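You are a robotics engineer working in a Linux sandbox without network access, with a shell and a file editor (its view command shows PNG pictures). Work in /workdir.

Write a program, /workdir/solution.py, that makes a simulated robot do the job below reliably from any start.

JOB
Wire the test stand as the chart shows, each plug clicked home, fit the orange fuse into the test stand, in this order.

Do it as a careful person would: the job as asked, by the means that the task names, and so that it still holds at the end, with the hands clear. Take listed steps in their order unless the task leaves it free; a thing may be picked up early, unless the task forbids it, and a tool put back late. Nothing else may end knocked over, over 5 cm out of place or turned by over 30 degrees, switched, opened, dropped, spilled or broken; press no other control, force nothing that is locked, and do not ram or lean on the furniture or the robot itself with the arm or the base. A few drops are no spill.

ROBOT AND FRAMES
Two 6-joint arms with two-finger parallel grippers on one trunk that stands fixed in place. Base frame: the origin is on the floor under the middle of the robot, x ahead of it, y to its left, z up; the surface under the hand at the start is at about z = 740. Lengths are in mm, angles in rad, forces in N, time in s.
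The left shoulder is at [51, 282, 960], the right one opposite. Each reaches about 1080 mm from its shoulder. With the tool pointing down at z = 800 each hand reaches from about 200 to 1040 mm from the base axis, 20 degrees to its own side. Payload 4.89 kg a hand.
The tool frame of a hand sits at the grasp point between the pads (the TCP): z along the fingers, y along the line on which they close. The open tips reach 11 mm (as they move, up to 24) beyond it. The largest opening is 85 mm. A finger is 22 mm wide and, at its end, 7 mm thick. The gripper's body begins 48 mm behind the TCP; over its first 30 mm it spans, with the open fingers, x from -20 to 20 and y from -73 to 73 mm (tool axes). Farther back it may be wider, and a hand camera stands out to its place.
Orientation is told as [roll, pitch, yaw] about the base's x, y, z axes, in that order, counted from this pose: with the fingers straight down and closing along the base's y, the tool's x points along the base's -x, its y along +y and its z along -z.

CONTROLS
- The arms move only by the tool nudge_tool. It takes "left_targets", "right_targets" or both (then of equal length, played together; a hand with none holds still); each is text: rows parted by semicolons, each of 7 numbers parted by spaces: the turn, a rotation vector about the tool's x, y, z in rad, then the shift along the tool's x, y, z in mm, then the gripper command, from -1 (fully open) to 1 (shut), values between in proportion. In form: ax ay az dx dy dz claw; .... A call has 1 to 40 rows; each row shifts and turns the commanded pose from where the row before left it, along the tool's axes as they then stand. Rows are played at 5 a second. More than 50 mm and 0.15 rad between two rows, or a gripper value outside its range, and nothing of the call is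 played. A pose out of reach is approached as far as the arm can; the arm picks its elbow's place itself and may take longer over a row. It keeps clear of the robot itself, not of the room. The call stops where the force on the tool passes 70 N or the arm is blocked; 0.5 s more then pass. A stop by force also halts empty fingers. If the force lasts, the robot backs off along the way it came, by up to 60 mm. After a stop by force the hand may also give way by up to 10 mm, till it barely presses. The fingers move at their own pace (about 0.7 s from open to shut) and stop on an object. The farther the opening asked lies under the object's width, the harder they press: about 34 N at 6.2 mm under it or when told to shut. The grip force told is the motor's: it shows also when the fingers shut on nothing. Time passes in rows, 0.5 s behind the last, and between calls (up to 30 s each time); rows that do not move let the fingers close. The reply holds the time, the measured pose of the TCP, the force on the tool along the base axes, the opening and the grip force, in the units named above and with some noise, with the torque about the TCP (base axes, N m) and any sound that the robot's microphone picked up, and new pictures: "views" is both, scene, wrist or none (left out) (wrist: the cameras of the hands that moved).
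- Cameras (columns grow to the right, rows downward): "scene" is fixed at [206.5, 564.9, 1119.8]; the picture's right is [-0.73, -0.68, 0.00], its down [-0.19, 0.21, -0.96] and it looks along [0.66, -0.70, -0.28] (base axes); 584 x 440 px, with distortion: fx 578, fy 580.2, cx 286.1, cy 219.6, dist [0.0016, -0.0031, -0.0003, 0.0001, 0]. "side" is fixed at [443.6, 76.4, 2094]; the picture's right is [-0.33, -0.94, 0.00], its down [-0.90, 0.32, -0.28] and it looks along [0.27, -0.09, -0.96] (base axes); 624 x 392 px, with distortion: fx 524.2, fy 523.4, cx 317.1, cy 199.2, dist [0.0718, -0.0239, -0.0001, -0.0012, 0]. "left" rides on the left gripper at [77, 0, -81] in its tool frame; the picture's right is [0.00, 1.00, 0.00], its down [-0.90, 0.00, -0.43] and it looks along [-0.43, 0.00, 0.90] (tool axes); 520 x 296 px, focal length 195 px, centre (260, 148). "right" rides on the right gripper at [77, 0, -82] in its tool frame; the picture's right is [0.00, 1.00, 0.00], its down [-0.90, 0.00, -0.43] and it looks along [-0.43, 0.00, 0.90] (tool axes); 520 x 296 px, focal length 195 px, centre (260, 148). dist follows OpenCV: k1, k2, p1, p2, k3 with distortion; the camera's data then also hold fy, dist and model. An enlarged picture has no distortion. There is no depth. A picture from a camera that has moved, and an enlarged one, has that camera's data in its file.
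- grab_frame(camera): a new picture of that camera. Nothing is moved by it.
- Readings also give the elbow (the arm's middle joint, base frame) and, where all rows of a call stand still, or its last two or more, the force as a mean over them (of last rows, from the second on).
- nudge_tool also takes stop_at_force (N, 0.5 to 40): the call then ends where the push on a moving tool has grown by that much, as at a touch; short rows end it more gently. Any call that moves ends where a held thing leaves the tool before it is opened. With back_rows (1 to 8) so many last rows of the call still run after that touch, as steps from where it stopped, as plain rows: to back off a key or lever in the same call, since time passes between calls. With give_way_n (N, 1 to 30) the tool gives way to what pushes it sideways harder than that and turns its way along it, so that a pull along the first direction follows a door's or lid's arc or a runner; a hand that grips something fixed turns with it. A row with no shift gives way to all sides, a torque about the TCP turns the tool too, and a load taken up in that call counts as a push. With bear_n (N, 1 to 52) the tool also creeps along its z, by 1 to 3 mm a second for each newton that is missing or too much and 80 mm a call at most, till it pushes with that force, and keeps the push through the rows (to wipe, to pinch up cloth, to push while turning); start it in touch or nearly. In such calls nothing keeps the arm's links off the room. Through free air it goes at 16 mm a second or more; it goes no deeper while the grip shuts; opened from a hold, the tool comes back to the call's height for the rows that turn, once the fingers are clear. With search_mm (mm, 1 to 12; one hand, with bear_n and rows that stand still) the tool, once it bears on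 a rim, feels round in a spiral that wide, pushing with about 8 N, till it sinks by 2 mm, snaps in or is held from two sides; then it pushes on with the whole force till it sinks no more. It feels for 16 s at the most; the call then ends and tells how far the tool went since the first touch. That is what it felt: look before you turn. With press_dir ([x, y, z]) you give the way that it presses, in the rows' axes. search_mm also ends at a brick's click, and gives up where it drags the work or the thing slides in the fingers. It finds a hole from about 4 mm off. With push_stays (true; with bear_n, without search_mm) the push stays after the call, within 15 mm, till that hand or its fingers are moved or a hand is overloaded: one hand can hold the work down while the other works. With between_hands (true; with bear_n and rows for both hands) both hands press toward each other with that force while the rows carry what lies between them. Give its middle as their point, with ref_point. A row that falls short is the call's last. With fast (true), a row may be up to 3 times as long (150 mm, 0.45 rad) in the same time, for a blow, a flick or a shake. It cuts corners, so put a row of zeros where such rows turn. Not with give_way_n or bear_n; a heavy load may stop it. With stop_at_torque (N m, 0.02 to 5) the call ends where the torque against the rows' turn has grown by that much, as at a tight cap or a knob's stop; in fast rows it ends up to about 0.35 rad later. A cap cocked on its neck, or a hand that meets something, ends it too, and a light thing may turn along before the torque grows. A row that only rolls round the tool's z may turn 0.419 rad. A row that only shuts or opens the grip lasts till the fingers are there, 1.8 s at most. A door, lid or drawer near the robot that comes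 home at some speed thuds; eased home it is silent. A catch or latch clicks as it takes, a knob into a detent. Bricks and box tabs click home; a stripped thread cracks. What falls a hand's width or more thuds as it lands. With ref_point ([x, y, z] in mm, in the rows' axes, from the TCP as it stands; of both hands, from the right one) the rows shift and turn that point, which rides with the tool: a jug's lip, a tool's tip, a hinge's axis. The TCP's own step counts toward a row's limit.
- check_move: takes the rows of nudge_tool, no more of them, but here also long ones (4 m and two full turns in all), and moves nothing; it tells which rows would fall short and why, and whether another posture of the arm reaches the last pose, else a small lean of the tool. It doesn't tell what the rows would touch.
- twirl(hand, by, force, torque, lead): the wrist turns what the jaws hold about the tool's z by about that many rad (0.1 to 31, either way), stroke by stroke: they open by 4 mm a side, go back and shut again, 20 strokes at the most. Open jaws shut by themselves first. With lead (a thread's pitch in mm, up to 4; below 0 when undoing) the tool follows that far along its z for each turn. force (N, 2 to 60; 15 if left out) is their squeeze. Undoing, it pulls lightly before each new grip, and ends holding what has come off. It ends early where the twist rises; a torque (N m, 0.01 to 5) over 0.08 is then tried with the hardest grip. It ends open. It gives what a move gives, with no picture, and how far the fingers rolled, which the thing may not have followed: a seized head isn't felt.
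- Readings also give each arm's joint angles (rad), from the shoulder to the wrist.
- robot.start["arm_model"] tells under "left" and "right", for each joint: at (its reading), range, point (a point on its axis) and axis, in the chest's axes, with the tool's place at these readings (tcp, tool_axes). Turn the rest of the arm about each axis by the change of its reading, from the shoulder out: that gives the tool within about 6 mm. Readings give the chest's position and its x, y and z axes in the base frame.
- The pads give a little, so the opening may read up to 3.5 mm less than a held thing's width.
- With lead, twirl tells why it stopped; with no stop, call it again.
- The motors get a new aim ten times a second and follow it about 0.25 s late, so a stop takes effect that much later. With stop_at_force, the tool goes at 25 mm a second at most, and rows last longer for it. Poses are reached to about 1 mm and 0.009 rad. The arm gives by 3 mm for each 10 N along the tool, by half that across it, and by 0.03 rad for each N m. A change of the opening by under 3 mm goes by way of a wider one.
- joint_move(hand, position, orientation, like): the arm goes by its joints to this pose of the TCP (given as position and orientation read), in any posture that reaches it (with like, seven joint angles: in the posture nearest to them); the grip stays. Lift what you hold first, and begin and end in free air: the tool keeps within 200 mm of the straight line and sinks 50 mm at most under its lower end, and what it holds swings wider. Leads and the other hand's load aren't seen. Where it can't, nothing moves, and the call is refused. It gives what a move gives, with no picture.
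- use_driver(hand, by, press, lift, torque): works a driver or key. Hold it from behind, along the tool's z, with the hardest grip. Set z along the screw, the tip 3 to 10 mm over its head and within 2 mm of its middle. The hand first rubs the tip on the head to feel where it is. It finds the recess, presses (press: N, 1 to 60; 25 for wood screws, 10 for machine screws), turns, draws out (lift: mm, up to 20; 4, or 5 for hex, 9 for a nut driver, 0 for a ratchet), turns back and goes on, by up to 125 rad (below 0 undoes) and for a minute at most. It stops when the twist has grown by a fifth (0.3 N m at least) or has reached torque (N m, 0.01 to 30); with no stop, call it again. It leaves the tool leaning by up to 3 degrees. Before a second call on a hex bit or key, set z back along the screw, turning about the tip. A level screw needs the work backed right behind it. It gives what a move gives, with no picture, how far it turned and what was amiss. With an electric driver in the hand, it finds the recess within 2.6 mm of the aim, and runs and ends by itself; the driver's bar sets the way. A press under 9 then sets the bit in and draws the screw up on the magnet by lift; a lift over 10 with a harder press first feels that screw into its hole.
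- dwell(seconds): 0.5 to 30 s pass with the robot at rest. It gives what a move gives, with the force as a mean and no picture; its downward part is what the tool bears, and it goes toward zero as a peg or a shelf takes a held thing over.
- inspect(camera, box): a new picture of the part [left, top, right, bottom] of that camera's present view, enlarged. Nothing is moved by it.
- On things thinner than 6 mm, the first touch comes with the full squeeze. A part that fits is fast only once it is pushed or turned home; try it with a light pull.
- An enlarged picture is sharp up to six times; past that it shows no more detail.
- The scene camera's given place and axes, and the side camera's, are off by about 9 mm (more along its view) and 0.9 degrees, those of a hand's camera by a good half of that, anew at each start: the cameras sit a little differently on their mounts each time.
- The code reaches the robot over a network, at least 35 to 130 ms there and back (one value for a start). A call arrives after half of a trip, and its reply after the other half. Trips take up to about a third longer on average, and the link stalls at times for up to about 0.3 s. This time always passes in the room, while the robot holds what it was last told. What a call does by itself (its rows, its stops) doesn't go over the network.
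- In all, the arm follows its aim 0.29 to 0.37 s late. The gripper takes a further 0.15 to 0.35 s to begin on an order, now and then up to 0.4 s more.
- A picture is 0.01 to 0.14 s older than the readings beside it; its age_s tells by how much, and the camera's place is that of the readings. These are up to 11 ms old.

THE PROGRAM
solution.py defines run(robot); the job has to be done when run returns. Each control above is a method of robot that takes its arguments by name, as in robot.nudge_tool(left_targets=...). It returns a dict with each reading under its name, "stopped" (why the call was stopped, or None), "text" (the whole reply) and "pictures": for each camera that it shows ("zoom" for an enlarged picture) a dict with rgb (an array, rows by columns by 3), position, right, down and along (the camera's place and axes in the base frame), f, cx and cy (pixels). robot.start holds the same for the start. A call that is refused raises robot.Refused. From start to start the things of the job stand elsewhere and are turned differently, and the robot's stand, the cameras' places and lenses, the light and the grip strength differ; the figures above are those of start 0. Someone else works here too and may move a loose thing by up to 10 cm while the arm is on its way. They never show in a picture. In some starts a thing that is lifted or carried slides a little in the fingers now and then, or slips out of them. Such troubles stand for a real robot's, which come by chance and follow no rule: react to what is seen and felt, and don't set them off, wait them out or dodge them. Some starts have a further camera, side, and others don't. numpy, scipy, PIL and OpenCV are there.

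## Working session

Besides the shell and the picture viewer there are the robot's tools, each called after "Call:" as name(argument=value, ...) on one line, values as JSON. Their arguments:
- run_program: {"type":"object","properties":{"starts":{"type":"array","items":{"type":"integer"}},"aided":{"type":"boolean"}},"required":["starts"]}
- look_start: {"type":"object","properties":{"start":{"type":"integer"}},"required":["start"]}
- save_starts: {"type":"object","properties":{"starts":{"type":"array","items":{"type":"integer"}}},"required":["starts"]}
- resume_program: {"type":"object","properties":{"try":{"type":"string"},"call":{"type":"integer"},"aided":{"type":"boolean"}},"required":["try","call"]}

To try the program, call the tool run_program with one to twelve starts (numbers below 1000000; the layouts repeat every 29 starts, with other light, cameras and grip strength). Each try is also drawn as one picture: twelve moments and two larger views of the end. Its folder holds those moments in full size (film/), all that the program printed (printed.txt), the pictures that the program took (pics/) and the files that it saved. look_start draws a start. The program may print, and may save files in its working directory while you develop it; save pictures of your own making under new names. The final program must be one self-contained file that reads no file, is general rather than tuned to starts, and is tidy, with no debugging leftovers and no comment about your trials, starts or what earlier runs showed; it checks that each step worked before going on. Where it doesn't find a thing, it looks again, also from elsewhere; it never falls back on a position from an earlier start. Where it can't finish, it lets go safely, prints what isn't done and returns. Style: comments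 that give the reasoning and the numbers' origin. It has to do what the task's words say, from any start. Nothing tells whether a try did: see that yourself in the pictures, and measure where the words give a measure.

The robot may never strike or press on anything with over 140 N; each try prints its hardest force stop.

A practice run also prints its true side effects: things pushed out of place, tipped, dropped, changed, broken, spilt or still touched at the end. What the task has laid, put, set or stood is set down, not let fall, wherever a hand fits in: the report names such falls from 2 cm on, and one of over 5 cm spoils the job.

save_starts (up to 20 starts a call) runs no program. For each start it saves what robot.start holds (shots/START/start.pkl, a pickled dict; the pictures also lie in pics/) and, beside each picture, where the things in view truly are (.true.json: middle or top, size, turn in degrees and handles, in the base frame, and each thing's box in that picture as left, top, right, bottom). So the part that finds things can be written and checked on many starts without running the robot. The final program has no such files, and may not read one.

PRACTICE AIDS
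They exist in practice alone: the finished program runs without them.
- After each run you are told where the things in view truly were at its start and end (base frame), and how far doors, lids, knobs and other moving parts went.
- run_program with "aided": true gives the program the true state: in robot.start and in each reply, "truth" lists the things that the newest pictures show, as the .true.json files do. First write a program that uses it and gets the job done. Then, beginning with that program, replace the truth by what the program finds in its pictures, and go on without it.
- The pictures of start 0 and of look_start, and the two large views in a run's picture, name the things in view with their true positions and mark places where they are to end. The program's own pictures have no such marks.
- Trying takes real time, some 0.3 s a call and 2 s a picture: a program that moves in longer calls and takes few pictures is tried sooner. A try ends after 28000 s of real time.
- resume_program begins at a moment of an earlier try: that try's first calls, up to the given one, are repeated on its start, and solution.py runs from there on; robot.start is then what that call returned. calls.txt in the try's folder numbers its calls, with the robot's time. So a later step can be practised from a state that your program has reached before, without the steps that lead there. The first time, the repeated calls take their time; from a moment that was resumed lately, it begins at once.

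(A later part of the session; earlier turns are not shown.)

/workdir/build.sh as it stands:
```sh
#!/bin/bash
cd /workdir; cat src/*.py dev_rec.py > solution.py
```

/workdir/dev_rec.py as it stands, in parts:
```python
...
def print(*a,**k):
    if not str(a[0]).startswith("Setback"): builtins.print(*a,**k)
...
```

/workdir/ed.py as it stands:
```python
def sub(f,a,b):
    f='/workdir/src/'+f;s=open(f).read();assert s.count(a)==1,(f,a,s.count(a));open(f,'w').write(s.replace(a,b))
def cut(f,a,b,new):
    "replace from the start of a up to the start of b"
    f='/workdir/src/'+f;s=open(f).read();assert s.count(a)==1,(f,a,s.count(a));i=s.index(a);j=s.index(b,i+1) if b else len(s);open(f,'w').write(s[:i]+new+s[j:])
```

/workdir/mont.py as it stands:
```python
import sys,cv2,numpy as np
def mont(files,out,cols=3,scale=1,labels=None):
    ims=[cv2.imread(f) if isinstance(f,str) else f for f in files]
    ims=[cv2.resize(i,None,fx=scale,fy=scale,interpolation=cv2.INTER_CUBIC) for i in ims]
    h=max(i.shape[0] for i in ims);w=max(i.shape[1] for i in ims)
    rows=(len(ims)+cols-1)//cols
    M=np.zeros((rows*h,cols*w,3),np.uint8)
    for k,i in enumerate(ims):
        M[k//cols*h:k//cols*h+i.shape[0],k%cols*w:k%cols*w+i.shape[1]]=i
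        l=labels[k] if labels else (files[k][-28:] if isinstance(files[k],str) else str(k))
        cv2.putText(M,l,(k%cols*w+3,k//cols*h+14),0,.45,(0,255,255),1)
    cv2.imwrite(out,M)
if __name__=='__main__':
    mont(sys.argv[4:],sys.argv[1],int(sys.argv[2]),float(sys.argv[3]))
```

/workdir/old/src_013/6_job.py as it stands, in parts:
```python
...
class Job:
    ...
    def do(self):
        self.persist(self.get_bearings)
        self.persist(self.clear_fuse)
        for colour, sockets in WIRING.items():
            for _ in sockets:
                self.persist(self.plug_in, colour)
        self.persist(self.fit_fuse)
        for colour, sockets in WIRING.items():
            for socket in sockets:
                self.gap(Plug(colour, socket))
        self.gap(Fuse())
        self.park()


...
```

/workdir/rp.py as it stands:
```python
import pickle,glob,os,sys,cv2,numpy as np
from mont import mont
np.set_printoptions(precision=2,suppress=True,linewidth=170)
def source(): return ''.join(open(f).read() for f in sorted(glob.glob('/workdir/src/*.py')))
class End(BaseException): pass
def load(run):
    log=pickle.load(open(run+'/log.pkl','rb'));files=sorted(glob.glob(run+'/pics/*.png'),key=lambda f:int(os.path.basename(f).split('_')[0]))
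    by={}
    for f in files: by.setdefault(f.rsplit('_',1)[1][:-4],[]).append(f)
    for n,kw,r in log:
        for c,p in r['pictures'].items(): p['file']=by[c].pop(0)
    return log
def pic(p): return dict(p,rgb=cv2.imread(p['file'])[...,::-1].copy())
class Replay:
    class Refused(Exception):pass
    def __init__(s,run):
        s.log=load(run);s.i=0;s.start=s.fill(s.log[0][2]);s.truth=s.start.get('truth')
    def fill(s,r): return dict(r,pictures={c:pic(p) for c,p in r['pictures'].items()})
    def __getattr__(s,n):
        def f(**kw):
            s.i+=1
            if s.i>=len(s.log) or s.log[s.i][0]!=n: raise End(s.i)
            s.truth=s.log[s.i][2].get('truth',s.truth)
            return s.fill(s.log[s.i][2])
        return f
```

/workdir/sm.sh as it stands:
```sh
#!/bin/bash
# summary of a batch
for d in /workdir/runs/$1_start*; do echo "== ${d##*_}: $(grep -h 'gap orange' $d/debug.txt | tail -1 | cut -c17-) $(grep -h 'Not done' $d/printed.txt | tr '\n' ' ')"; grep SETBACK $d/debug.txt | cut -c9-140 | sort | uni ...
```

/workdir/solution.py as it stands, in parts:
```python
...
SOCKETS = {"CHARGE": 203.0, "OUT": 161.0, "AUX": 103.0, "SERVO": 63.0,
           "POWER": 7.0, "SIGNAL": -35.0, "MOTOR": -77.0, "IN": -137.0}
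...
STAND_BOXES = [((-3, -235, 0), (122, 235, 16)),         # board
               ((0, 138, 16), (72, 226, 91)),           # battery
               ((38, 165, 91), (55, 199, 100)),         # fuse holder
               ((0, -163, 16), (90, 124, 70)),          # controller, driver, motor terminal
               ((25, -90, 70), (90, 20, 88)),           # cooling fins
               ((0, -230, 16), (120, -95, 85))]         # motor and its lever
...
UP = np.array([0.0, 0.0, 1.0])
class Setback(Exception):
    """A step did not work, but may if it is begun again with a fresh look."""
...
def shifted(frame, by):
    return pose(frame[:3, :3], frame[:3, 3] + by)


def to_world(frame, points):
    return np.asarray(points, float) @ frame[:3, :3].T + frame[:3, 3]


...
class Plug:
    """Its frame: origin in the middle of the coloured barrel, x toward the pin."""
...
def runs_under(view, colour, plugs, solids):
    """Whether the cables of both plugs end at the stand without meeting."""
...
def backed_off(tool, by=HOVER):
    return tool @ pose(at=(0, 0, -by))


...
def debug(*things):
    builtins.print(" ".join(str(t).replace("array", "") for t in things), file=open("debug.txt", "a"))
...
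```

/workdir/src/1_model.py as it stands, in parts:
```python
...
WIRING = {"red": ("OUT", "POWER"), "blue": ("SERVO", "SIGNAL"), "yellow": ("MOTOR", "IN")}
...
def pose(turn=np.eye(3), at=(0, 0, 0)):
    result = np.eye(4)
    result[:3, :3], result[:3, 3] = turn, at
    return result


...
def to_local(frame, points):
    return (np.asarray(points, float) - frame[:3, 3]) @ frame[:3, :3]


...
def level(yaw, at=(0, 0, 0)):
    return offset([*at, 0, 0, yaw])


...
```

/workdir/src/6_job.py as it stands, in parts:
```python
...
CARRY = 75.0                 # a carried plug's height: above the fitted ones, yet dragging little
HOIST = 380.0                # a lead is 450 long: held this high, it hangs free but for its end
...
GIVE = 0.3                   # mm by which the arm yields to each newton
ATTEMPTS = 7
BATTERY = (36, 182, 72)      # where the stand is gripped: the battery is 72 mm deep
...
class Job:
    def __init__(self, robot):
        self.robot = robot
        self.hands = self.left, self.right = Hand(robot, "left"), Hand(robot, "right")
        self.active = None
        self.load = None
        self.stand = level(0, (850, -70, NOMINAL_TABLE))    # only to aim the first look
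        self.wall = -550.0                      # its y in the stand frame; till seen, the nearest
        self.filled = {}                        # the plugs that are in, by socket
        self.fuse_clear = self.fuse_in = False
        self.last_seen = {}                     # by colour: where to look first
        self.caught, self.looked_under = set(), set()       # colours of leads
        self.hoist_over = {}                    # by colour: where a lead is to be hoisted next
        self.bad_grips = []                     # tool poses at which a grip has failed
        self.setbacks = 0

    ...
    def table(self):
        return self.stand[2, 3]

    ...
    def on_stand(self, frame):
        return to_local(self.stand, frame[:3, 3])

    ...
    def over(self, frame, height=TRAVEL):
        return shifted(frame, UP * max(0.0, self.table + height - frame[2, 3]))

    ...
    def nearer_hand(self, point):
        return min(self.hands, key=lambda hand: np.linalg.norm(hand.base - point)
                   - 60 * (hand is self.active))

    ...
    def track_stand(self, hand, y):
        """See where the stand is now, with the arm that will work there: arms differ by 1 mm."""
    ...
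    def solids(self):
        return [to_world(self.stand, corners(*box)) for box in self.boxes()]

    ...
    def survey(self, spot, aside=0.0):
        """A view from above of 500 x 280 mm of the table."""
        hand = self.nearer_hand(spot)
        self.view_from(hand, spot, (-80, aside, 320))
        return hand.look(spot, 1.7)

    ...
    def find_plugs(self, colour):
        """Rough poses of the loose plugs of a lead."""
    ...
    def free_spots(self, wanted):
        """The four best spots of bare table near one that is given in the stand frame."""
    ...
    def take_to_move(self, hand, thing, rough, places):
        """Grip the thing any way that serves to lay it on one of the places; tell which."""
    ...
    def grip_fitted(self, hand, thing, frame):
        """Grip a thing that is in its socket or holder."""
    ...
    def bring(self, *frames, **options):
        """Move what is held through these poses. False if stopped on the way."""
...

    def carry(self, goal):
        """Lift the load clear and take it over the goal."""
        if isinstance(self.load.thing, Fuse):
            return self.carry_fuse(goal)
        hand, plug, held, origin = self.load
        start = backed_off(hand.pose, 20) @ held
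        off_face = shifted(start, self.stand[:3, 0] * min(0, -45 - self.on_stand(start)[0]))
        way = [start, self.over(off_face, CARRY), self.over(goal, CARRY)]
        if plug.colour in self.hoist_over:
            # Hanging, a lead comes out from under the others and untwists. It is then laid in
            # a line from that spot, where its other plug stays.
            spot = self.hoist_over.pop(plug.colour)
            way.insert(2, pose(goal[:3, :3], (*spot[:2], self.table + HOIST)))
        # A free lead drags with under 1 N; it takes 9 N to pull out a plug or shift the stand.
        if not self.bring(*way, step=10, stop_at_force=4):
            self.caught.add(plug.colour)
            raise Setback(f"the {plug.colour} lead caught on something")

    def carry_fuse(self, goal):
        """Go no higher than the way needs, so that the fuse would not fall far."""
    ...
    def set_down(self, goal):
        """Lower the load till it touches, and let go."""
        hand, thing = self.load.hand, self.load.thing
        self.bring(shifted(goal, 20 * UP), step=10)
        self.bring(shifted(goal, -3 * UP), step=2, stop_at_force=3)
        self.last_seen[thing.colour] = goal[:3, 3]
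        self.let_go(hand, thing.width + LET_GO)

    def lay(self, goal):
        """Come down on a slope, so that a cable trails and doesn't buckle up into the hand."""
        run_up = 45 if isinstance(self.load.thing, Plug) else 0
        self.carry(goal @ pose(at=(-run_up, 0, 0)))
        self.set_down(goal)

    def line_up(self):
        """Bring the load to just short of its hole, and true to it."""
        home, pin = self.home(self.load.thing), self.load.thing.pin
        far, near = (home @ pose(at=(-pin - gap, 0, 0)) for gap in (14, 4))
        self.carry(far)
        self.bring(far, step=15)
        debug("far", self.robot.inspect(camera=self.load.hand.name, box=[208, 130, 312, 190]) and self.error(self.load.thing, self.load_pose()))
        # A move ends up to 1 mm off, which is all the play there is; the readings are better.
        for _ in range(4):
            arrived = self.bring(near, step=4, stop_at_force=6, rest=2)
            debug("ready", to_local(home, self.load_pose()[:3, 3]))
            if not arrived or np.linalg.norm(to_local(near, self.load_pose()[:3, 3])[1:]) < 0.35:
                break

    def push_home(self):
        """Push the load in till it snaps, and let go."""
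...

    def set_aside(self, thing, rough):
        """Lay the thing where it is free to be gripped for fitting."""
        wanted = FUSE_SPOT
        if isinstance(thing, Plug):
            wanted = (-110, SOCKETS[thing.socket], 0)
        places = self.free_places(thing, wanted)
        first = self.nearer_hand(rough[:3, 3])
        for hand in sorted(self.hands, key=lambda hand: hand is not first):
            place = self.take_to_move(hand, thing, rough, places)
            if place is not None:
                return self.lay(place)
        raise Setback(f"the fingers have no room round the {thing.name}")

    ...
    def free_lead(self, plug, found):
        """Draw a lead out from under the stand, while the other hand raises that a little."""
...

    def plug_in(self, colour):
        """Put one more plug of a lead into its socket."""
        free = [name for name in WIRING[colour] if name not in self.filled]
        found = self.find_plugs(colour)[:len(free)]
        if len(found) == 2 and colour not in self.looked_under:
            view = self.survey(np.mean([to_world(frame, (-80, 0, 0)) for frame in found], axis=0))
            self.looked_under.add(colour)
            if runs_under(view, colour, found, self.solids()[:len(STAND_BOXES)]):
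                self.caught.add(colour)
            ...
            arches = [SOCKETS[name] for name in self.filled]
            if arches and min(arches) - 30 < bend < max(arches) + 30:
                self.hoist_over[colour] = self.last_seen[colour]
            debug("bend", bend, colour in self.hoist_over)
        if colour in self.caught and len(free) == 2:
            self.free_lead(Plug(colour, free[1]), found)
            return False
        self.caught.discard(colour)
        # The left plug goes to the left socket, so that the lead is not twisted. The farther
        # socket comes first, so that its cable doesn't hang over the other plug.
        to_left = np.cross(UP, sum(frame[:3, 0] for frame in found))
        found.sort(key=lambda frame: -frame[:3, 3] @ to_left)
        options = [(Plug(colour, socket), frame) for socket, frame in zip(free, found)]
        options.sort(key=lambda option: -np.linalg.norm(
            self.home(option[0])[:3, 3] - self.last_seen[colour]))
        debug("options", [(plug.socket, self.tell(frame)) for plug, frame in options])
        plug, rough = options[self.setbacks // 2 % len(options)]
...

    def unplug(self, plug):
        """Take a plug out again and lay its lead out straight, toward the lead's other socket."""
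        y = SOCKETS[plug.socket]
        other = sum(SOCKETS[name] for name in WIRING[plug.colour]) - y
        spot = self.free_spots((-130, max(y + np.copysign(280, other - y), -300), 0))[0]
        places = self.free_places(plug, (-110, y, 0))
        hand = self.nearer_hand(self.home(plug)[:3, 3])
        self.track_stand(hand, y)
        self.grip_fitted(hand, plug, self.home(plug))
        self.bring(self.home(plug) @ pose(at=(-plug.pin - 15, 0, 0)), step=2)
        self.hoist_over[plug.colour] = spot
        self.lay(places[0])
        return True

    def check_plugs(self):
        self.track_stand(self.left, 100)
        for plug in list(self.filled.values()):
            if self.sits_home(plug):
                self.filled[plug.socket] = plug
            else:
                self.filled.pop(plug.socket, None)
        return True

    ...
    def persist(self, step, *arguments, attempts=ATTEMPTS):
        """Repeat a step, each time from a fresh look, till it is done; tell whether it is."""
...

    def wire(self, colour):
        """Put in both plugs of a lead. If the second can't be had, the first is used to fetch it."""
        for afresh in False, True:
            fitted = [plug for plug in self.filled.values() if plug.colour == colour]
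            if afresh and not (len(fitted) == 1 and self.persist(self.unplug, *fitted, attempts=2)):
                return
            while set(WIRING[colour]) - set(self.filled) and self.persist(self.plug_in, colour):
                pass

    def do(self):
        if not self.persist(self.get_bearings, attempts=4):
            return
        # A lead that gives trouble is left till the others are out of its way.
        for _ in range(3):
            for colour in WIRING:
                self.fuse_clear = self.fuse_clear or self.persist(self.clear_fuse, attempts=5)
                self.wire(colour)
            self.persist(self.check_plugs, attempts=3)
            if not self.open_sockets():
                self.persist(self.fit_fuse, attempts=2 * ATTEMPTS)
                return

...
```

```bash
cd /workdir && cat > t20.py <<'EOF'
from rp import *
import json,time
exec(source()); debug=lambda *a:None
for s in range(29):
    TT=[t for f in glob.glob(f'shots/{s}/pics/*.true.json') for t in json.load(open(f))['things']]
    T=[t for t in TT if t['name']=='test stand'][0]
    S=level(T['yaw']+90,T['centre'])@pose(at=(-60,0,-50))
    out=f'{s:2d} '
    for c in WIRING:
        P={tuple(to_local(S,t['centre'])[:2].round().astype(int).tolist()) for t in TT if t['name']==c+' patch plug'}
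        L={tuple(to_local(S,t['centre'])[:2].round().astype(int).tolist()) for t in TT if t['name']==c+' patch lead'}
        by=2*list(L)[0][1]-np.mean([p[1] for p in P])-15 if L and P else 0
        out+=f'{c[0]} {str(sorted(P)):28s} b{by:5.0f} | '
    print(out)
EOF
python3 t20.py
```

```text
 0 r [(-92, 19), (-54, 7)]        b -206 | b [(-109, 266), (-70, 275)]    b   44 | y [(-91, -190), (-53, -177)]   b -402 | 
 1 r [(-77, 80), (-40, 92)]       b -137 | b [(-73, 308), (-33, 311)]     b   78 | y [(-69, -268), (-30, -263)]   b -494 | 
 2 r [(-118, 129), (-79, 118)]    b  -96 | b [(-123, 322), (-84, 327)]    b   94 | y [(-119, -166), (-79, -169)]  b -396 | 
 3 r [(-121, 45), (-81, 41)]      b -186 | b [(-83, 314), (-45, 325)]     b   94 | y [(-120, -196), (-87, -173)]  b -372 | 
 4 r [(-100, 28), (-62, 18)]      b -198 | b [(-104, 371), (-66, 384)]    b  158 | y [(-87, -172), (-51, -187)]   b -392 | 
 5 r [(-129, 53), (-92, 40)]      b -174 | b [(-97, 326), (-62, 306)]     b  113 | y [(-80, -202), (-42, -194)]   b -421 | 
 6 r [(-106, -33), (-70, -16)]    b -234 | b [(-98, 334), (-59, 327)]     b  100 | y [(-104, -235), (-66, -220)]  b -440 | 
 7 r [(-101, 44), (-69, 19)]      b -152 | b [(-73, 276), (-37, 260)]     b   55 | y [(-114, -224), (-78, -206)]  b -422 | 
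 8 r [(-83, 46), (-43, 49)]       b -180 | b [(-102, 337), (-62, 338)]    b  104 | y [(-90, -210), (-51, -215)]   b -438 | 
 9 r [(-132, 50), (-95, 68)]      b -146 | b [(-114, 357), (-80, 378)]    b  170 | y [(-91, -220), (-51, -224)]   b -451 | 
10 r [(-104, 135), (-65, 143)]    b  -84 | b [(-84, 424), (-44, 432)]     b  201 | y [(-111, -152), (-72, -146)]  b -374 | 
11 r [(-147, 118), (-108, 127)]   b -100 | b [(-143, 229), (-112, 255)]   b   57 | y [(-86, -222), (-49, -208)]   b -428 | 
12 r [(-163, 90), (-15, 94)]      b -129 | b [(-96, 292), (-56, 295)]     b   60 | y [(-88, -150), (-52, -166)]   b -369 | 
13 r [(-85, -12), (-47, -24)]     b -237 | b [(-91, 356), (-51, 359)]     b  126 | y [(-113, -169), (-74, -181)]  b -394 | 
14 r [(-124, 50), (-84, 42)]      b -179 | b [(-96, 409), (-56, 406)]     b  176 | y [(-110, -172), (-70, -167)]  b -398 | 
15 r [(-87, 15), (-47, 21)]       b -209 | b [(-137, 385), (-97, 380)]    b  150 | y [(-84, -238), (-50, -215)]   b -418 | 
16 r [(-109, 69), (-68, 69)]      b -160 | b [(-96, 340), (-66, 366)]     b  178 | y [(-82, -243), (-42, -240)]   b -470 | 
17 r [(-115, 13), (-76, 20)]      b -212 | b [(-97, 367), (-57, 364)]     b  134 | y [(-100, -160), (-30, -177)]  b -384 | 
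18 r [(-98, 143), (-82, 130)]     b  -76 | b [(-102, 298), (-64, 309)]    b   80 | y [(-106, -146), (-70, -163)]  b -362 | 
19 r [(-77, 127), (-40, 142)]     b  -84 | b [(-132, 353), (-93, 345)]    b  120 | y [(-82, -145), (-42, -155)]   b -373 | 
20 r [(-89, -19), (-56, -43)]     b -216 | b [(-74, 325), (-38, 307)]     b  107 | y [(-128, -230), (-88, -233)]  b -462 | 
21 r [(-78, 17), (-39, 9)]        b -210 | b [(-116, 323), (-76, 324)]    b   92 | y [(-135, -217), (-97, -203)]  b -427 | 
22 r [(-90, 140), (-54, 124)]     b  -79 | b [(-136, 296), (-96, 290)]    b   62 | y [(-143, -138), (-108, -118)] b -327 | 
23 r [(-104, 134), (-65, 142)]    b  -87 | b [(-99, 296), (-59, 303)]     b   70 | y [(-101, -197), (-67, -175)]  b -377 | 
24 r [(-112, -24), (-72, -20)]    b -249 | b [(-133, 344), (-99, 365)]    b  152 | y [(-139, -215), (-100, -225)] b -441 | 
25 r [(-111, 127), (-49, 146)]    b  -82 | b [(-84, 337), (-44, 333)]     b   98 | y [(-85, -148), (-46, -155)]   b -378 | 
26 r [(-117, -30), (-79, -14)]    b -237 | b [(-107, 311), (-71, 327)]    b  102 | y [(-115, -233), (-76, -223)]  b -449 | 
27 r [(-94, -87), (-55, -81)]     b -309 | b [(-105, 244), (-66, 249)]    b   16 | y [(-119, -227), (-79, -230)]  b -456 | 
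28 r [(-84, 55), (-44, 49)]       b -173 | b [(-115, 285), (-77, 299)]    b   73 | y [(-111, -243), (-71, -242)]  b -472 | 
```

```bash
cd /workdir && python3 - <<'EOF'
from ed import *
f='6_job.py'
sub(f,'''        self.hoist_over = {}                    # by colour: where a lead is to be hoisted next
''','')
sub(f,'''        self.caught, self.looked_under = set(), set()       # colours of leads
''','''        # Colours of leads: looked over; under the stand; to be hoisted and laid anew.
        self.looked_over, self.caught, self.tangled = set(), set(), set()
''')
cut(f,'    def carry(self, goal):','        # A free lead drags','''    def hoist_spot(self, hand, plug):
        """Bare table on the hand's own side, from where a lead can be laid toward its socket."""
        y = np.clip(SOCKETS[plug.socket] + 280 * hand.side, -300, 330)
        return self.free_spots((-130, y, 0))[0]

    def carry(self, goal, hoist_over=None):
        """Lift the load clear and take it over the goal."""
        if isinstance(self.load.thing, Fuse):
            return self.carry_fuse(goal)
        hand, plug, held, origin = self.load
        start = backed_off(hand.pose, 20) @ held
        off_face = shifted(start, self.stand[:3, 0] * min(0, -45 - self.on_stand(start)[0]))
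        way = [start, self.over(off_face, CARRY), self.over(goal, CARRY)]
        if hoist_over is not None:
            # Hanging, a lead comes out from under the others and untwists. It bends down 50 mm
            # behind the held plug, and its other plug stays about where it touches the table.
            way.insert(2, pose(goal[:3, :3], hoist_over + 50 * goal[:3, 0] + HOIST * UP))
''')
sub(f,'''    def lay(self, goal):''','''    def lay(self, goal, hoist_over=None):''')
sub(f,'''        self.carry(goal @ pose(at=(-run_up, 0, 0)))''','''        self.carry(goal @ pose(at=(-run_up, 0, 0)), hoist_over)''')
sub(f,'''    def line_up(self):''','''    def line_up(self, hoist_over=None):''')
sub(f,'''        self.carry(far)
''','''        self.carry(far, hoist_over)
''')
sub(f,'''    def set_aside(self, thing, rough):''','''    def set_aside(self, thing, rough, hoist=False):''')
sub(f,'''            place = self.take_to_move(hand, thing, rough, places)
            if place is not None:
                return self.lay(place)
''','''            spot = self.hoist_spot(hand, thing) if hoist else None
            place = self.take_to_move(hand, thing, rough, places)
            if place is not None:
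                return self.lay(place, spot)
''')
cut(f,'    def plug_in(self, colour):','        # The left plug goes','''    def look_over(self, colour, found):
        """Note whether a lead lies under the stand, under another lead or against the stand."""
        view = self.survey(np.mean([to_world(frame, (-80, 0, 0)) for frame in found], axis=0))
        self.looked_over.add(colour)
        # A lead lies folded, with its bend 200 mm behind its plugs.
        bend = np.mean([self.on_stand(frame @ pose(at=(-200, 0, 0)))[1] for frame in found])
        arches = [SOCKETS[name] for name in self.filled]
        if runs_under(view, colour, found, self.solids()[:len(STAND_BOXES)]):
            self.caught.add(colour)
        elif (arches and min(arches) < bend < max(arches)
              or any(x > -25 and abs(y) < 250 for x, y, _ in map(self.on_stand, found))):
            self.tangled.add(colour)
        debug("bend", bend, colour in self.caught, colour in self.tangled)

    def plug_in(self, colour):
        """Put one more plug of a lead into its socket."""
        free = [name for name in WIRING[colour] if name not in self.filled]
        found = self.find_plugs(colour)[:len(free)]
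        if len(found) == 2 and colour not in self.looked_over:
            self.look_over(colour, found)
        if colour in self.caught and len(free) == 2:
            self.free_lead(Plug(colour, free[1]), found)
            return False
        if colour in self.tangled and len(free) == 2 and self.setbacks < 2:
            outer = min(found, key=lambda frame: self.on_stand(frame)[0])
            socket = min(free, key=lambda name: np.linalg.norm(
                self.home(Plug(colour, name))[:3, 3] - outer[:3, 3]))
            self.set_aside(Plug(colour, socket), outer, hoist=True)
            self.tangled.discard(colour)
            return False
        self.caught.discard(colour)
''')
cut(f,'    def unplug(self, plug):','    def check_plugs','''    def fetch_other_end(self, plug):
        """Take a fitted plug out, hoist its lead so that it comes to lie anew, and put it back."""
        home = self.home(plug)
        hand = self.nearer_hand(home[:3, 3])
        spot = self.hoist_spot(hand, plug)
        self.track_stand(hand, SOCKETS[plug.socket])
        self.grip_fitted(hand, plug, self.home(plug))
        self.bring(self.home(plug) @ pose(at=(-plug.pin - 15, 0, 0)), step=2)
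        self.line_up(spot)
        self.push_home()
        self.filled[plug.socket] = plug
        self.last_seen[plug.colour] = spot
        return True

''')
cut(f,'    def wire(self, colour):','    def do(self):','''    def wire(self, colour):
        """Put in both plugs of a lead. If the second can't be had, fetch it with the first."""
        for fetch in False, True:
            fitted = [plug for plug in self.filled.values() if plug.colour == colour]
            if fetch and len(fitted) == 1:
                self.persist(self.fetch_other_end, *fitted, attempts=1)
            while set(WIRING[colour]) - set(self.filled) and self.persist(self.plug_in, colour):
                pass

''')
sub(f,'ATTEMPTS = 7','ATTEMPTS = 5')
sub(f,'self.persist(self.clear_fuse, attempts=5)','self.persist(self.clear_fuse)')
sub(f,'attempts=2 * ATTEMPTS','attempts=3 * ATTEMPTS')
EOF
./build.sh && cat >> solution.py <<'EOF'

_pi=Job.plug_in;_un=Job.fetch_other_end;DONE=set()
def plug_in(self,colour):
    if colour not in DONE and len(set(WIRING[colour])&set(self.filled))==1: raise Setback('forced')
    return _pi(self,colour)
def unplug(self,plug):
    debug('STEP',len(self.robot.log)-1,'unplug',plug.socket);DONE.add(plug.colour)
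    return _un(self,plug)
Job.plug_in=plug_in;Job.fetch_other_end=unplug
EOF
python3 -m pyflakes solution.py
```

```text
python3.13: No module named pyflakes
```

Call:
run_program(starts=[41,47,51,56], aided=true)

```text
start 41: the program ran to its end; ended at 941 s after 393 calls; force stops 0; side effects: none; picture: runs/025_start41/film.png
truly, at the start (base frame, mm): red patch lead middle [808.0, -123.0, 743.0]; red patch plug middle [721.0, -27.0, 746.0], turned -151.0 degrees; red patch plug middle [868.0, -15.0, 746.0], turned -10.0 degrees; blue patch lead middle [813.0, 72.0, 744.0]; blue patch plug middle [777.0, 178.0, 746.0], turned -173.0 degrees; blue patch plug middle [817.0, 184.0, 746.0], turned -173.0 degrees; yellow patch lead middle [790.0, -370.0, 743.0]; yellow patch plug middle [808.0, -263.0, 746.0], turned 138.0 degrees; yellow patch plug middle [845.0, -277.0, 746.0], turned 152.0 degrees; test stand middle [948.0, -105.0, 790.0], turned -87.0 degrees
truly, at the end (base frame, mm): red patch lead middle [771.0, -30.0, 760.0]; red patch plug middle [867.0, 51.0, 782.0], turned -86.0 degrees; red patch plug middle [874.0, -102.0, 782.0], turned 90.0 degrees; blue patch lead middle [777.0, -98.0, 765.0]; blue patch plug middle [873.0, -46.0, 782.0], turned 96.0 degrees; blue patch plug middle [878.0, -144.0, 782.0], turned 93.0 degrees; yellow patch lead middle [775.0, -216.0, 761.0]; yellow patch plug middle [877.0, -186.0, 782.0], turned 124.0 degrees; yellow patch plug middle [880.0, -246.0, 782.0], turned 91.0 degrees; test stand middle [948.0, -105.0, 790.0], turned -87.0 degrees
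real 1361 cpu 50

start 47: the program ran to its end; ended at 1003 s after 427 calls; force stops 0; side effects: none; picture: runs/025_start47/film.png
truly, at the start (base frame, mm): red patch lead middle [723.0, -132.0, 743.0]; red patch plug middle [755.0, -27.0, 746.0], turned -25.0 degrees; red patch plug middle [770.0, -41.0, 746.0], turned 165.0 degrees; blue patch lead middle [803.0, 28.0, 745.0]; blue patch plug middle [753.0, 128.0, 746.0], turned -164.0 degrees; blue patch plug middle [791.0, 138.0, 746.0], turned -164.0 degrees; yellow patch lead middle [711.0, -421.0, 743.0]; yellow patch plug middle [741.0, -316.0, 746.0], turned 131.0 degrees; yellow patch plug middle [777.0, -334.0, 746.0], turned 146.0 degrees; test stand middle [910.0, -173.0, 790.0], turned -91.0 degrees; orange fuse middle [702.0, 144.0, 745.0], turned -153.0 degrees
truly, at the end (base frame, mm): red patch lead middle [753.0, -112.0, 772.0]; red patch plug middle [840.0, -12.0, 782.0], turned -90.0 degrees; red patch plug middle [836.0, -166.0, 782.0], turned 89.0 degrees; blue patch lead middle [735.0, -165.0, 764.0]; blue patch plug middle [837.0, -208.0, 782.0], turned 98.0 degrees; blue patch plug middle [840.0, -109.0, 782.0], turned -92.0 degrees; yellow patch lead middle [730.0, -272.0, 761.0]; yellow patch plug middle [834.0, -249.0, 782.0], turned 25.0 degrees; yellow patch plug middle [832.0, -309.0, 782.0], turned 81.0 degrees; test stand middle [910.0, -173.0, 790.0], turned -91.0 degrees
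real 1424 cpu 66

start 51: the program ran to its end; ended at 901 s after 386 calls; force stops 0; side effects: none; picture: runs/025_start51/film.png
truly, at the start (base frame, mm): red patch lead middle [735.0, -107.0, 743.0]; red patch plug middle [760.0, -1.0, 746.0], turned 152.0 degrees; red patch plug middle [796.0, -17.0, 746.0], turned -19.0 degrees; blue patch lead middle [718.0, 44.0, 743.0]; blue patch plug middle [714.0, 155.0, 746.0], turned 11.0 degrees; blue patch plug middle [754.0, 149.0, 746.0], turned 168.0 degrees; yellow patch lead middle [779.0, -361.0, 743.0]; yellow patch plug middle [707.0, -279.0, 746.0], turned -172.0 degrees; yellow patch plug middle [742.0, -259.0, 746.0], turned -157.0 degrees; test stand middle [910.0, -141.0, 790.0], turned -90.0 degrees; orange fuse middle [655.0, 257.0, 745.0], turned -142.0 degrees
truly, at the end (base frame, mm): red patch lead middle [736.0, -58.0, 761.0]; red patch plug middle [836.0, 19.0, 782.0], turned -84.0 degrees; red patch plug middle [836.0, -135.0, 782.0], turned 82.0 degrees; blue patch lead middle [733.0, -136.0, 770.0]; blue patch plug middle [838.0, -79.0, 782.0], turned -115.0 degrees; blue patch plug middle [838.0, -177.0, 782.0], turned -67.0 degrees; yellow patch lead middle [732.0, -245.0, 761.0]; yellow patch plug middle [836.0, -219.0, 782.0], turned -71.0 degrees; yellow patch plug middle [836.0, -279.0, 782.0], turned 86.0 degrees; test stand middle [910.0, -141.0, 790.0], turned -90.0 degrees
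real 1290 cpu 58

start 56: the program ran to its end; ended at 898 s after 378 calls; force stops 0; side effects: none; picture: runs/025_start56/film.png
truly, at the start (base frame, mm): red patch lead middle [777.0, -212.0, 743.0]; red patch plug middle [740.0, -107.0, 746.0], turned -178.0 degrees; red patch plug middle [780.0, -104.0, 746.0], turned 20.0 degrees; blue patch lead middle [779.0, 117.0, 743.0]; blue patch plug middle [752.0, 224.0, 746.0], turned 5.0 degrees; blue patch plug middle [792.0, 226.0, 746.0], turned -178.0 degrees; yellow patch lead middle [713.0, -354.0, 743.0]; yellow patch plug middle [706.0, -245.0, 746.0], turned 3.0 degrees; yellow patch plug middle [745.0, -251.0, 746.0], turned -6.0 degrees; test stand middle [900.0, -31.0, 790.0], turned -94.0 degrees; fuse board middle [907.0, 268.0, 748.0], turned -90.0 degrees; orange fuse middle [936.0, 327.0, 747.0], turned 13.0 degrees
truly, at the end (base frame, mm): red patch lead middle [765.0, 45.0, 769.0]; red patch plug middle [839.0, 134.0, 782.0], turned 60.0 degrees; red patch plug middle [827.0, -20.0, 782.0], turned 86.0 degrees; blue patch lead middle [724.0, -8.0, 764.0]; blue patch plug middle [826.0, -62.0, 782.0], turned -96.0 degrees; blue patch plug middle [833.0, 36.0, 782.0], turned 87.0 degrees; yellow patch lead middle [715.0, -121.0, 761.0]; yellow patch plug middle [820.0, -103.0, 782.0], turned -75.0 degrees; yellow patch plug middle [816.0, -163.0, 782.0], turned 87.0 degrees; test stand middle [900.0, -31.0, 790.0], turned -94.0 degrees
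real 1320 cpu 52
```

```bash
cd /workdir; ./sm.sh 025; for s in 41 47 51 56; do echo "-- $s"; grep "STEP\|options\|bend\|aside\|SETBACK" runs/025_start$s/debug.txt | grep -v forced | sed 's/[][()]//g; s/  */ /g; s/, 0\. , 0\. //g' | cut -c1-130; done; cat > ends.py <<'EOF'
# ends.py NNN : the last track/gap views of each run of a batch
from rp import *
ims=[];lab=[]
for run in sorted(glob.glob(f'runs/{sys.argv[1]}_start*')):
    log=load(run)
    c=[(i,list(r['pictures'].values())[0]) for i,(n,kw,r) in enumerate(log) if n=='inspect']
    p=[(i,p) for i,p in c if 3.3<p['f']/195<3.7][-1]
    f=sorted(glob.glob(run+'/film/*.png'))[-1]
    ims+= [cv2.resize(cv2.imread(f),(394,296)),cv2.resize(cv2.imread(p[1]['file']),(520,296))[:,63:457]];lab+=[run[5:],'']
mont(ims,'v/m.png',4,1,lab)
EOF
python3 ends.py 025
```

```text
== start41: [-0.11 -0.18  0.  ] 1.0 [-0.8  1.   1. ] 
     15 forced
== start47: [-0.37 -0.38  0.  ] 0.99 [-0.9  1.  -0.4] 
     15 forced
== start51: [ 0.18 -0.41  0.  ] 1.0 [0.8 0.9 0.7] 
     15 forced
== start56: [-0.22 -0.18  0.  ] 0.99 [ 1.2 -0.8  0.3] 
     15 forced
-- 41
STEP 28 clear_fuse
aside left 6.0 180. -0. 0. -0. -0. 19.68 42 -129.8, 495. , 4.8, 180. , 1.6, 0. 
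STEP 56 plug_in red
bend -97.47516320606493 False True
aside right 6.0 0. -0. 0. 0. 0. 18.62 26 -140.4, 152.3, 6.5, -0., 0., 0.
STEP 83 plug_in red
options 'OUT', -140.4, 152.3, 6.5, 7.5, 'POWER', -164.6, -80.9, 6.5, -62.5
STEP 110 unplug OUT
STEP 133 plug_in red
options 'POWER', -167.1, -114.2, 6.5, -92.6
STEP 156 plug_in blue
bend 91.61189269562854 False True
aside left 4.6 0. -0. 0. 0. 0. 18.62 19 -94.8, 67.3, 6.5, -0., 0., 0.
STEP 183 plug_in blue
options 'SERVO', -95.9, 64.4, 6.5, -12.6
STEP 210 unplug SERVO
STEP 233 plug_in blue
options 'SIGNAL', -114.7, 290.2, 6.5, 67.5
STEP 259 plug_in yellow
bend -345.2317197101629 False False
options 'MOTOR', -87.3, -152.7, 6.5, 67.5, 'IN', -50. , -168.3, 6.5, 67.5
STEP 291 unplug MOTOR
STEP 314 plug_in yellow
options 'IN', -142.1, -256.3, 6.5, -72.6
STEP 356 fit_fuse
-- 47
STEP 28 clear_fuse
aside left 6.0 180. -0. 0. -0. -0. 21.68 42 -130.1, 495. , 4.8, 180. , 1.6, 0. 
STEP 56 plug_in red
bend -49.951275888234505 False False
options 'POWER', -84.1, 125.6, 6.5, 71.6, 'OUT', -100.5, 140.2, 6.5, 61.6
aside right -11.5 0. 28. 0. -16.12 0. 20.96 19 -63.4, -46.7, 6.5, -0., 0., 0.
STEP 97 plug_in red
options 'OUT', -118.8, 140.8, 6.5, 71.6, 'POWER', -62.6, -41.7, 6.5, -38.4
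STEP 122 unplug OUT
STEP 143 plug_in red
options 'POWER', -178.9, -90.5, 6.5, -88.6
STEP 169 plug_in blue
bend 114.30048052181596 False True
aside left 4.6 0. -0. 0. 0. 0. 18.62 19 -140.9, 97.2, 6.5, -0., 0., 0.
STEP 197 plug_in blue
options 'SIGNAL', -138.8, 93.3, 6.5, -8.6, 'SERVO', -185.5, 283.2, 6.5, 61.4
STEP 221 unplug SIGNAL
STEP 243 plug_in blue
options 'SERVO', -97.9, -299.1, 6.5, -78.6
aside right -0.1 0. -0. 0. 5. 0. 18.62 19 -155.8, 96.9, 6.5, -0., 0., 0.
STEP 272 plug_in blue
options 'SERVO', -143.3, 75.2, 6.5, -88.6
STEP 298 plug_in yellow
bend -332.2477601397662 False False
options 'MOTOR', -106.1, -148.1, 6.5, 61.4, 'IN', -69.6, -165.2, 6.5, 61.4
STEP 328 unplug MOTOR
STEP 351 plug_in yellow
options 'IN', -145.4, -247.3, 6.5, -78.6
STEP 391 fit_fuse
-- 51
STEP 28 clear_fuse
aside left 6.0 180. -0. 0. -0. -0. 19.68 42 -130. , 495. , 4.8, 180. , 1.6, 0. 
STEP 56 plug_in red
bend -56.936406155502475 False False
options 'POWER', -53.9, 123. , 6.5, 70., 0., 0., 'OUT', -90.9, 139. , 6.5, 70., 0., 0.
aside right -0.8 0. 42. 0. -14.84 0. 19.78 26 -65. , -63. , 6.5, 0., 0., 0.
STEP 79 plug_in red
options 'OUT', -112. , 93. , 6.5, 50., 0., 0., 'POWER', -66. , -63. , 6.5, 0., 0., 0.
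STEP 102 unplug OUT
STEP 125 plug_in red
options 'POWER', -171.8, -20.2, 6.5, -90.2
STEP 151 plug_in blue
bend 94.54786705053846 False True
aside left 4.6 0. -0. 0. 0. 0. 18.62 19 -65. , 67.9, 6.5, 0., 0., 0.
STEP 180 plug_in blue
options 'SERVO', -67. , 65.9, 6.5, -30.2
STEP 204 unplug SERVO
STEP 228 plug_in blue
options 'SIGNAL', -181.1, -191.8, 6.5, -90.2
STEP 253 plug_in yellow
bend -300.86984753592816 False False
options 'MOTOR', -141.1, -138. , 6.5, 119.9, 'IN', -107.1, -117.1, 6.5, 119.9
STEP 284 unplug MOTOR
STEP 305 plug_in yellow
options 'IN', -132.8, -253.3, 6.5, -70.2
STEP 347 fit_fuse
-- 56
STEP 28 clear_fuse
STEP 52 plug_in red
bend -285.61445062953464 False False
options 'OUT', -93.3, -89.2, 6.5, 94.4, 'POWER', -53.7, -83.2, 6.5, 94.4
STEP 80 unplug OUT
STEP 103 plug_in red
options 'POWER', -163.9, 293.5, 6.5, 94.4
STEP 128 plug_in blue
bend 43.93542263913117 False True
aside left 4.6 0. -0. 0. 0. 0. 18.62 19 -157.6, 94.4, 6.5, -0., 0., 0.
STEP 153 plug_in blue
options 'SIGNAL', -155.1, 88.6, 6.5, -25.6, 'SERVO', -172.1, 308.9, 6.5, 54.4
STEP 179 unplug SIGNAL
STEP 199 plug_in blue
options 'SERVO', -136.4, 199.5, 6.5, 84.4
STEP 222 plug_in yellow
bend -429.45436932268336 False False
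options 'MOTOR', -116.6, -229.4, 6.5, 84.4, 'IN', -77.4, -231.4, 6.5, 84.4
STEP 251 unplug MOTOR
STEP 272 plug_in yellow
options 'IN', -106. , -342.3, 6.5, -85.5
STEP 311 fit_fuse
aside left 1.9 180. 42. 0. 14.41 -0. 23.01 42 -130.4, 495. , 4.8, 135. , 1.6, 0. 
STEP 340 fit_fuse
```

View /workdir/v/m.png

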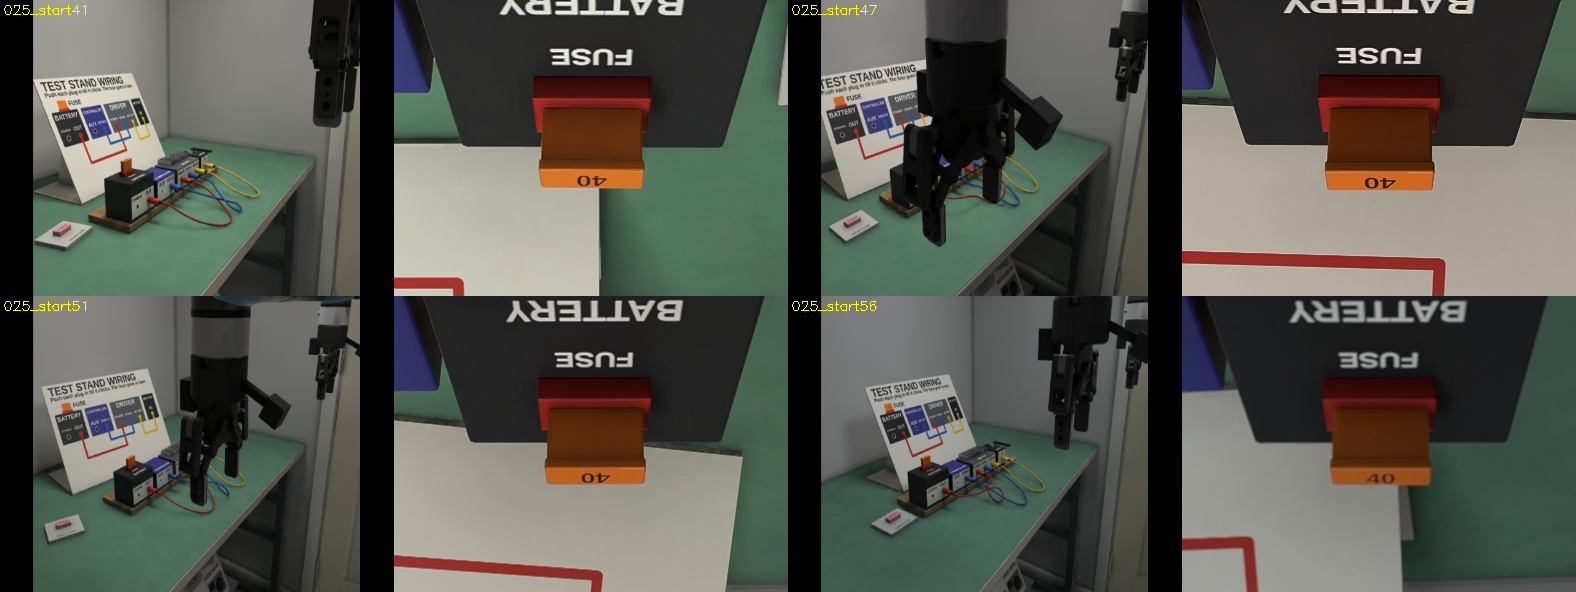

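```bash
cd /workdir && python3 - <<'EOF'
from ed import *
f='6_job.py'
sub(f,'''        self.carry(goal @ pose(at=(-run_up, 0, 0)), hoist_over)
        self.set_down(goal)
''','''        self.carry(goal @ pose(at=(-run_up, 0, 0)), hoist_over)
        self.set_down(goal)
        if hoist_over is not None:
            self.last_seen[colour] = (goal[:3, 3] + hoist_over) / 2
''')
sub(f,'''        run_up = 45 if isinstance(self.load.thing, Plug) else 0
''','''        colour = self.load.thing.colour
        run_up = 45 if colour in WIRING else 0
''')
sub(f,'It bends down 50 mm','It hangs 70 mm')
sub(f,'hoist_over + 50 * goal','hoist_over + 70 * goal')
EOF
./build.sh; cp -r src old/src_026
```

```text
(no output)
```

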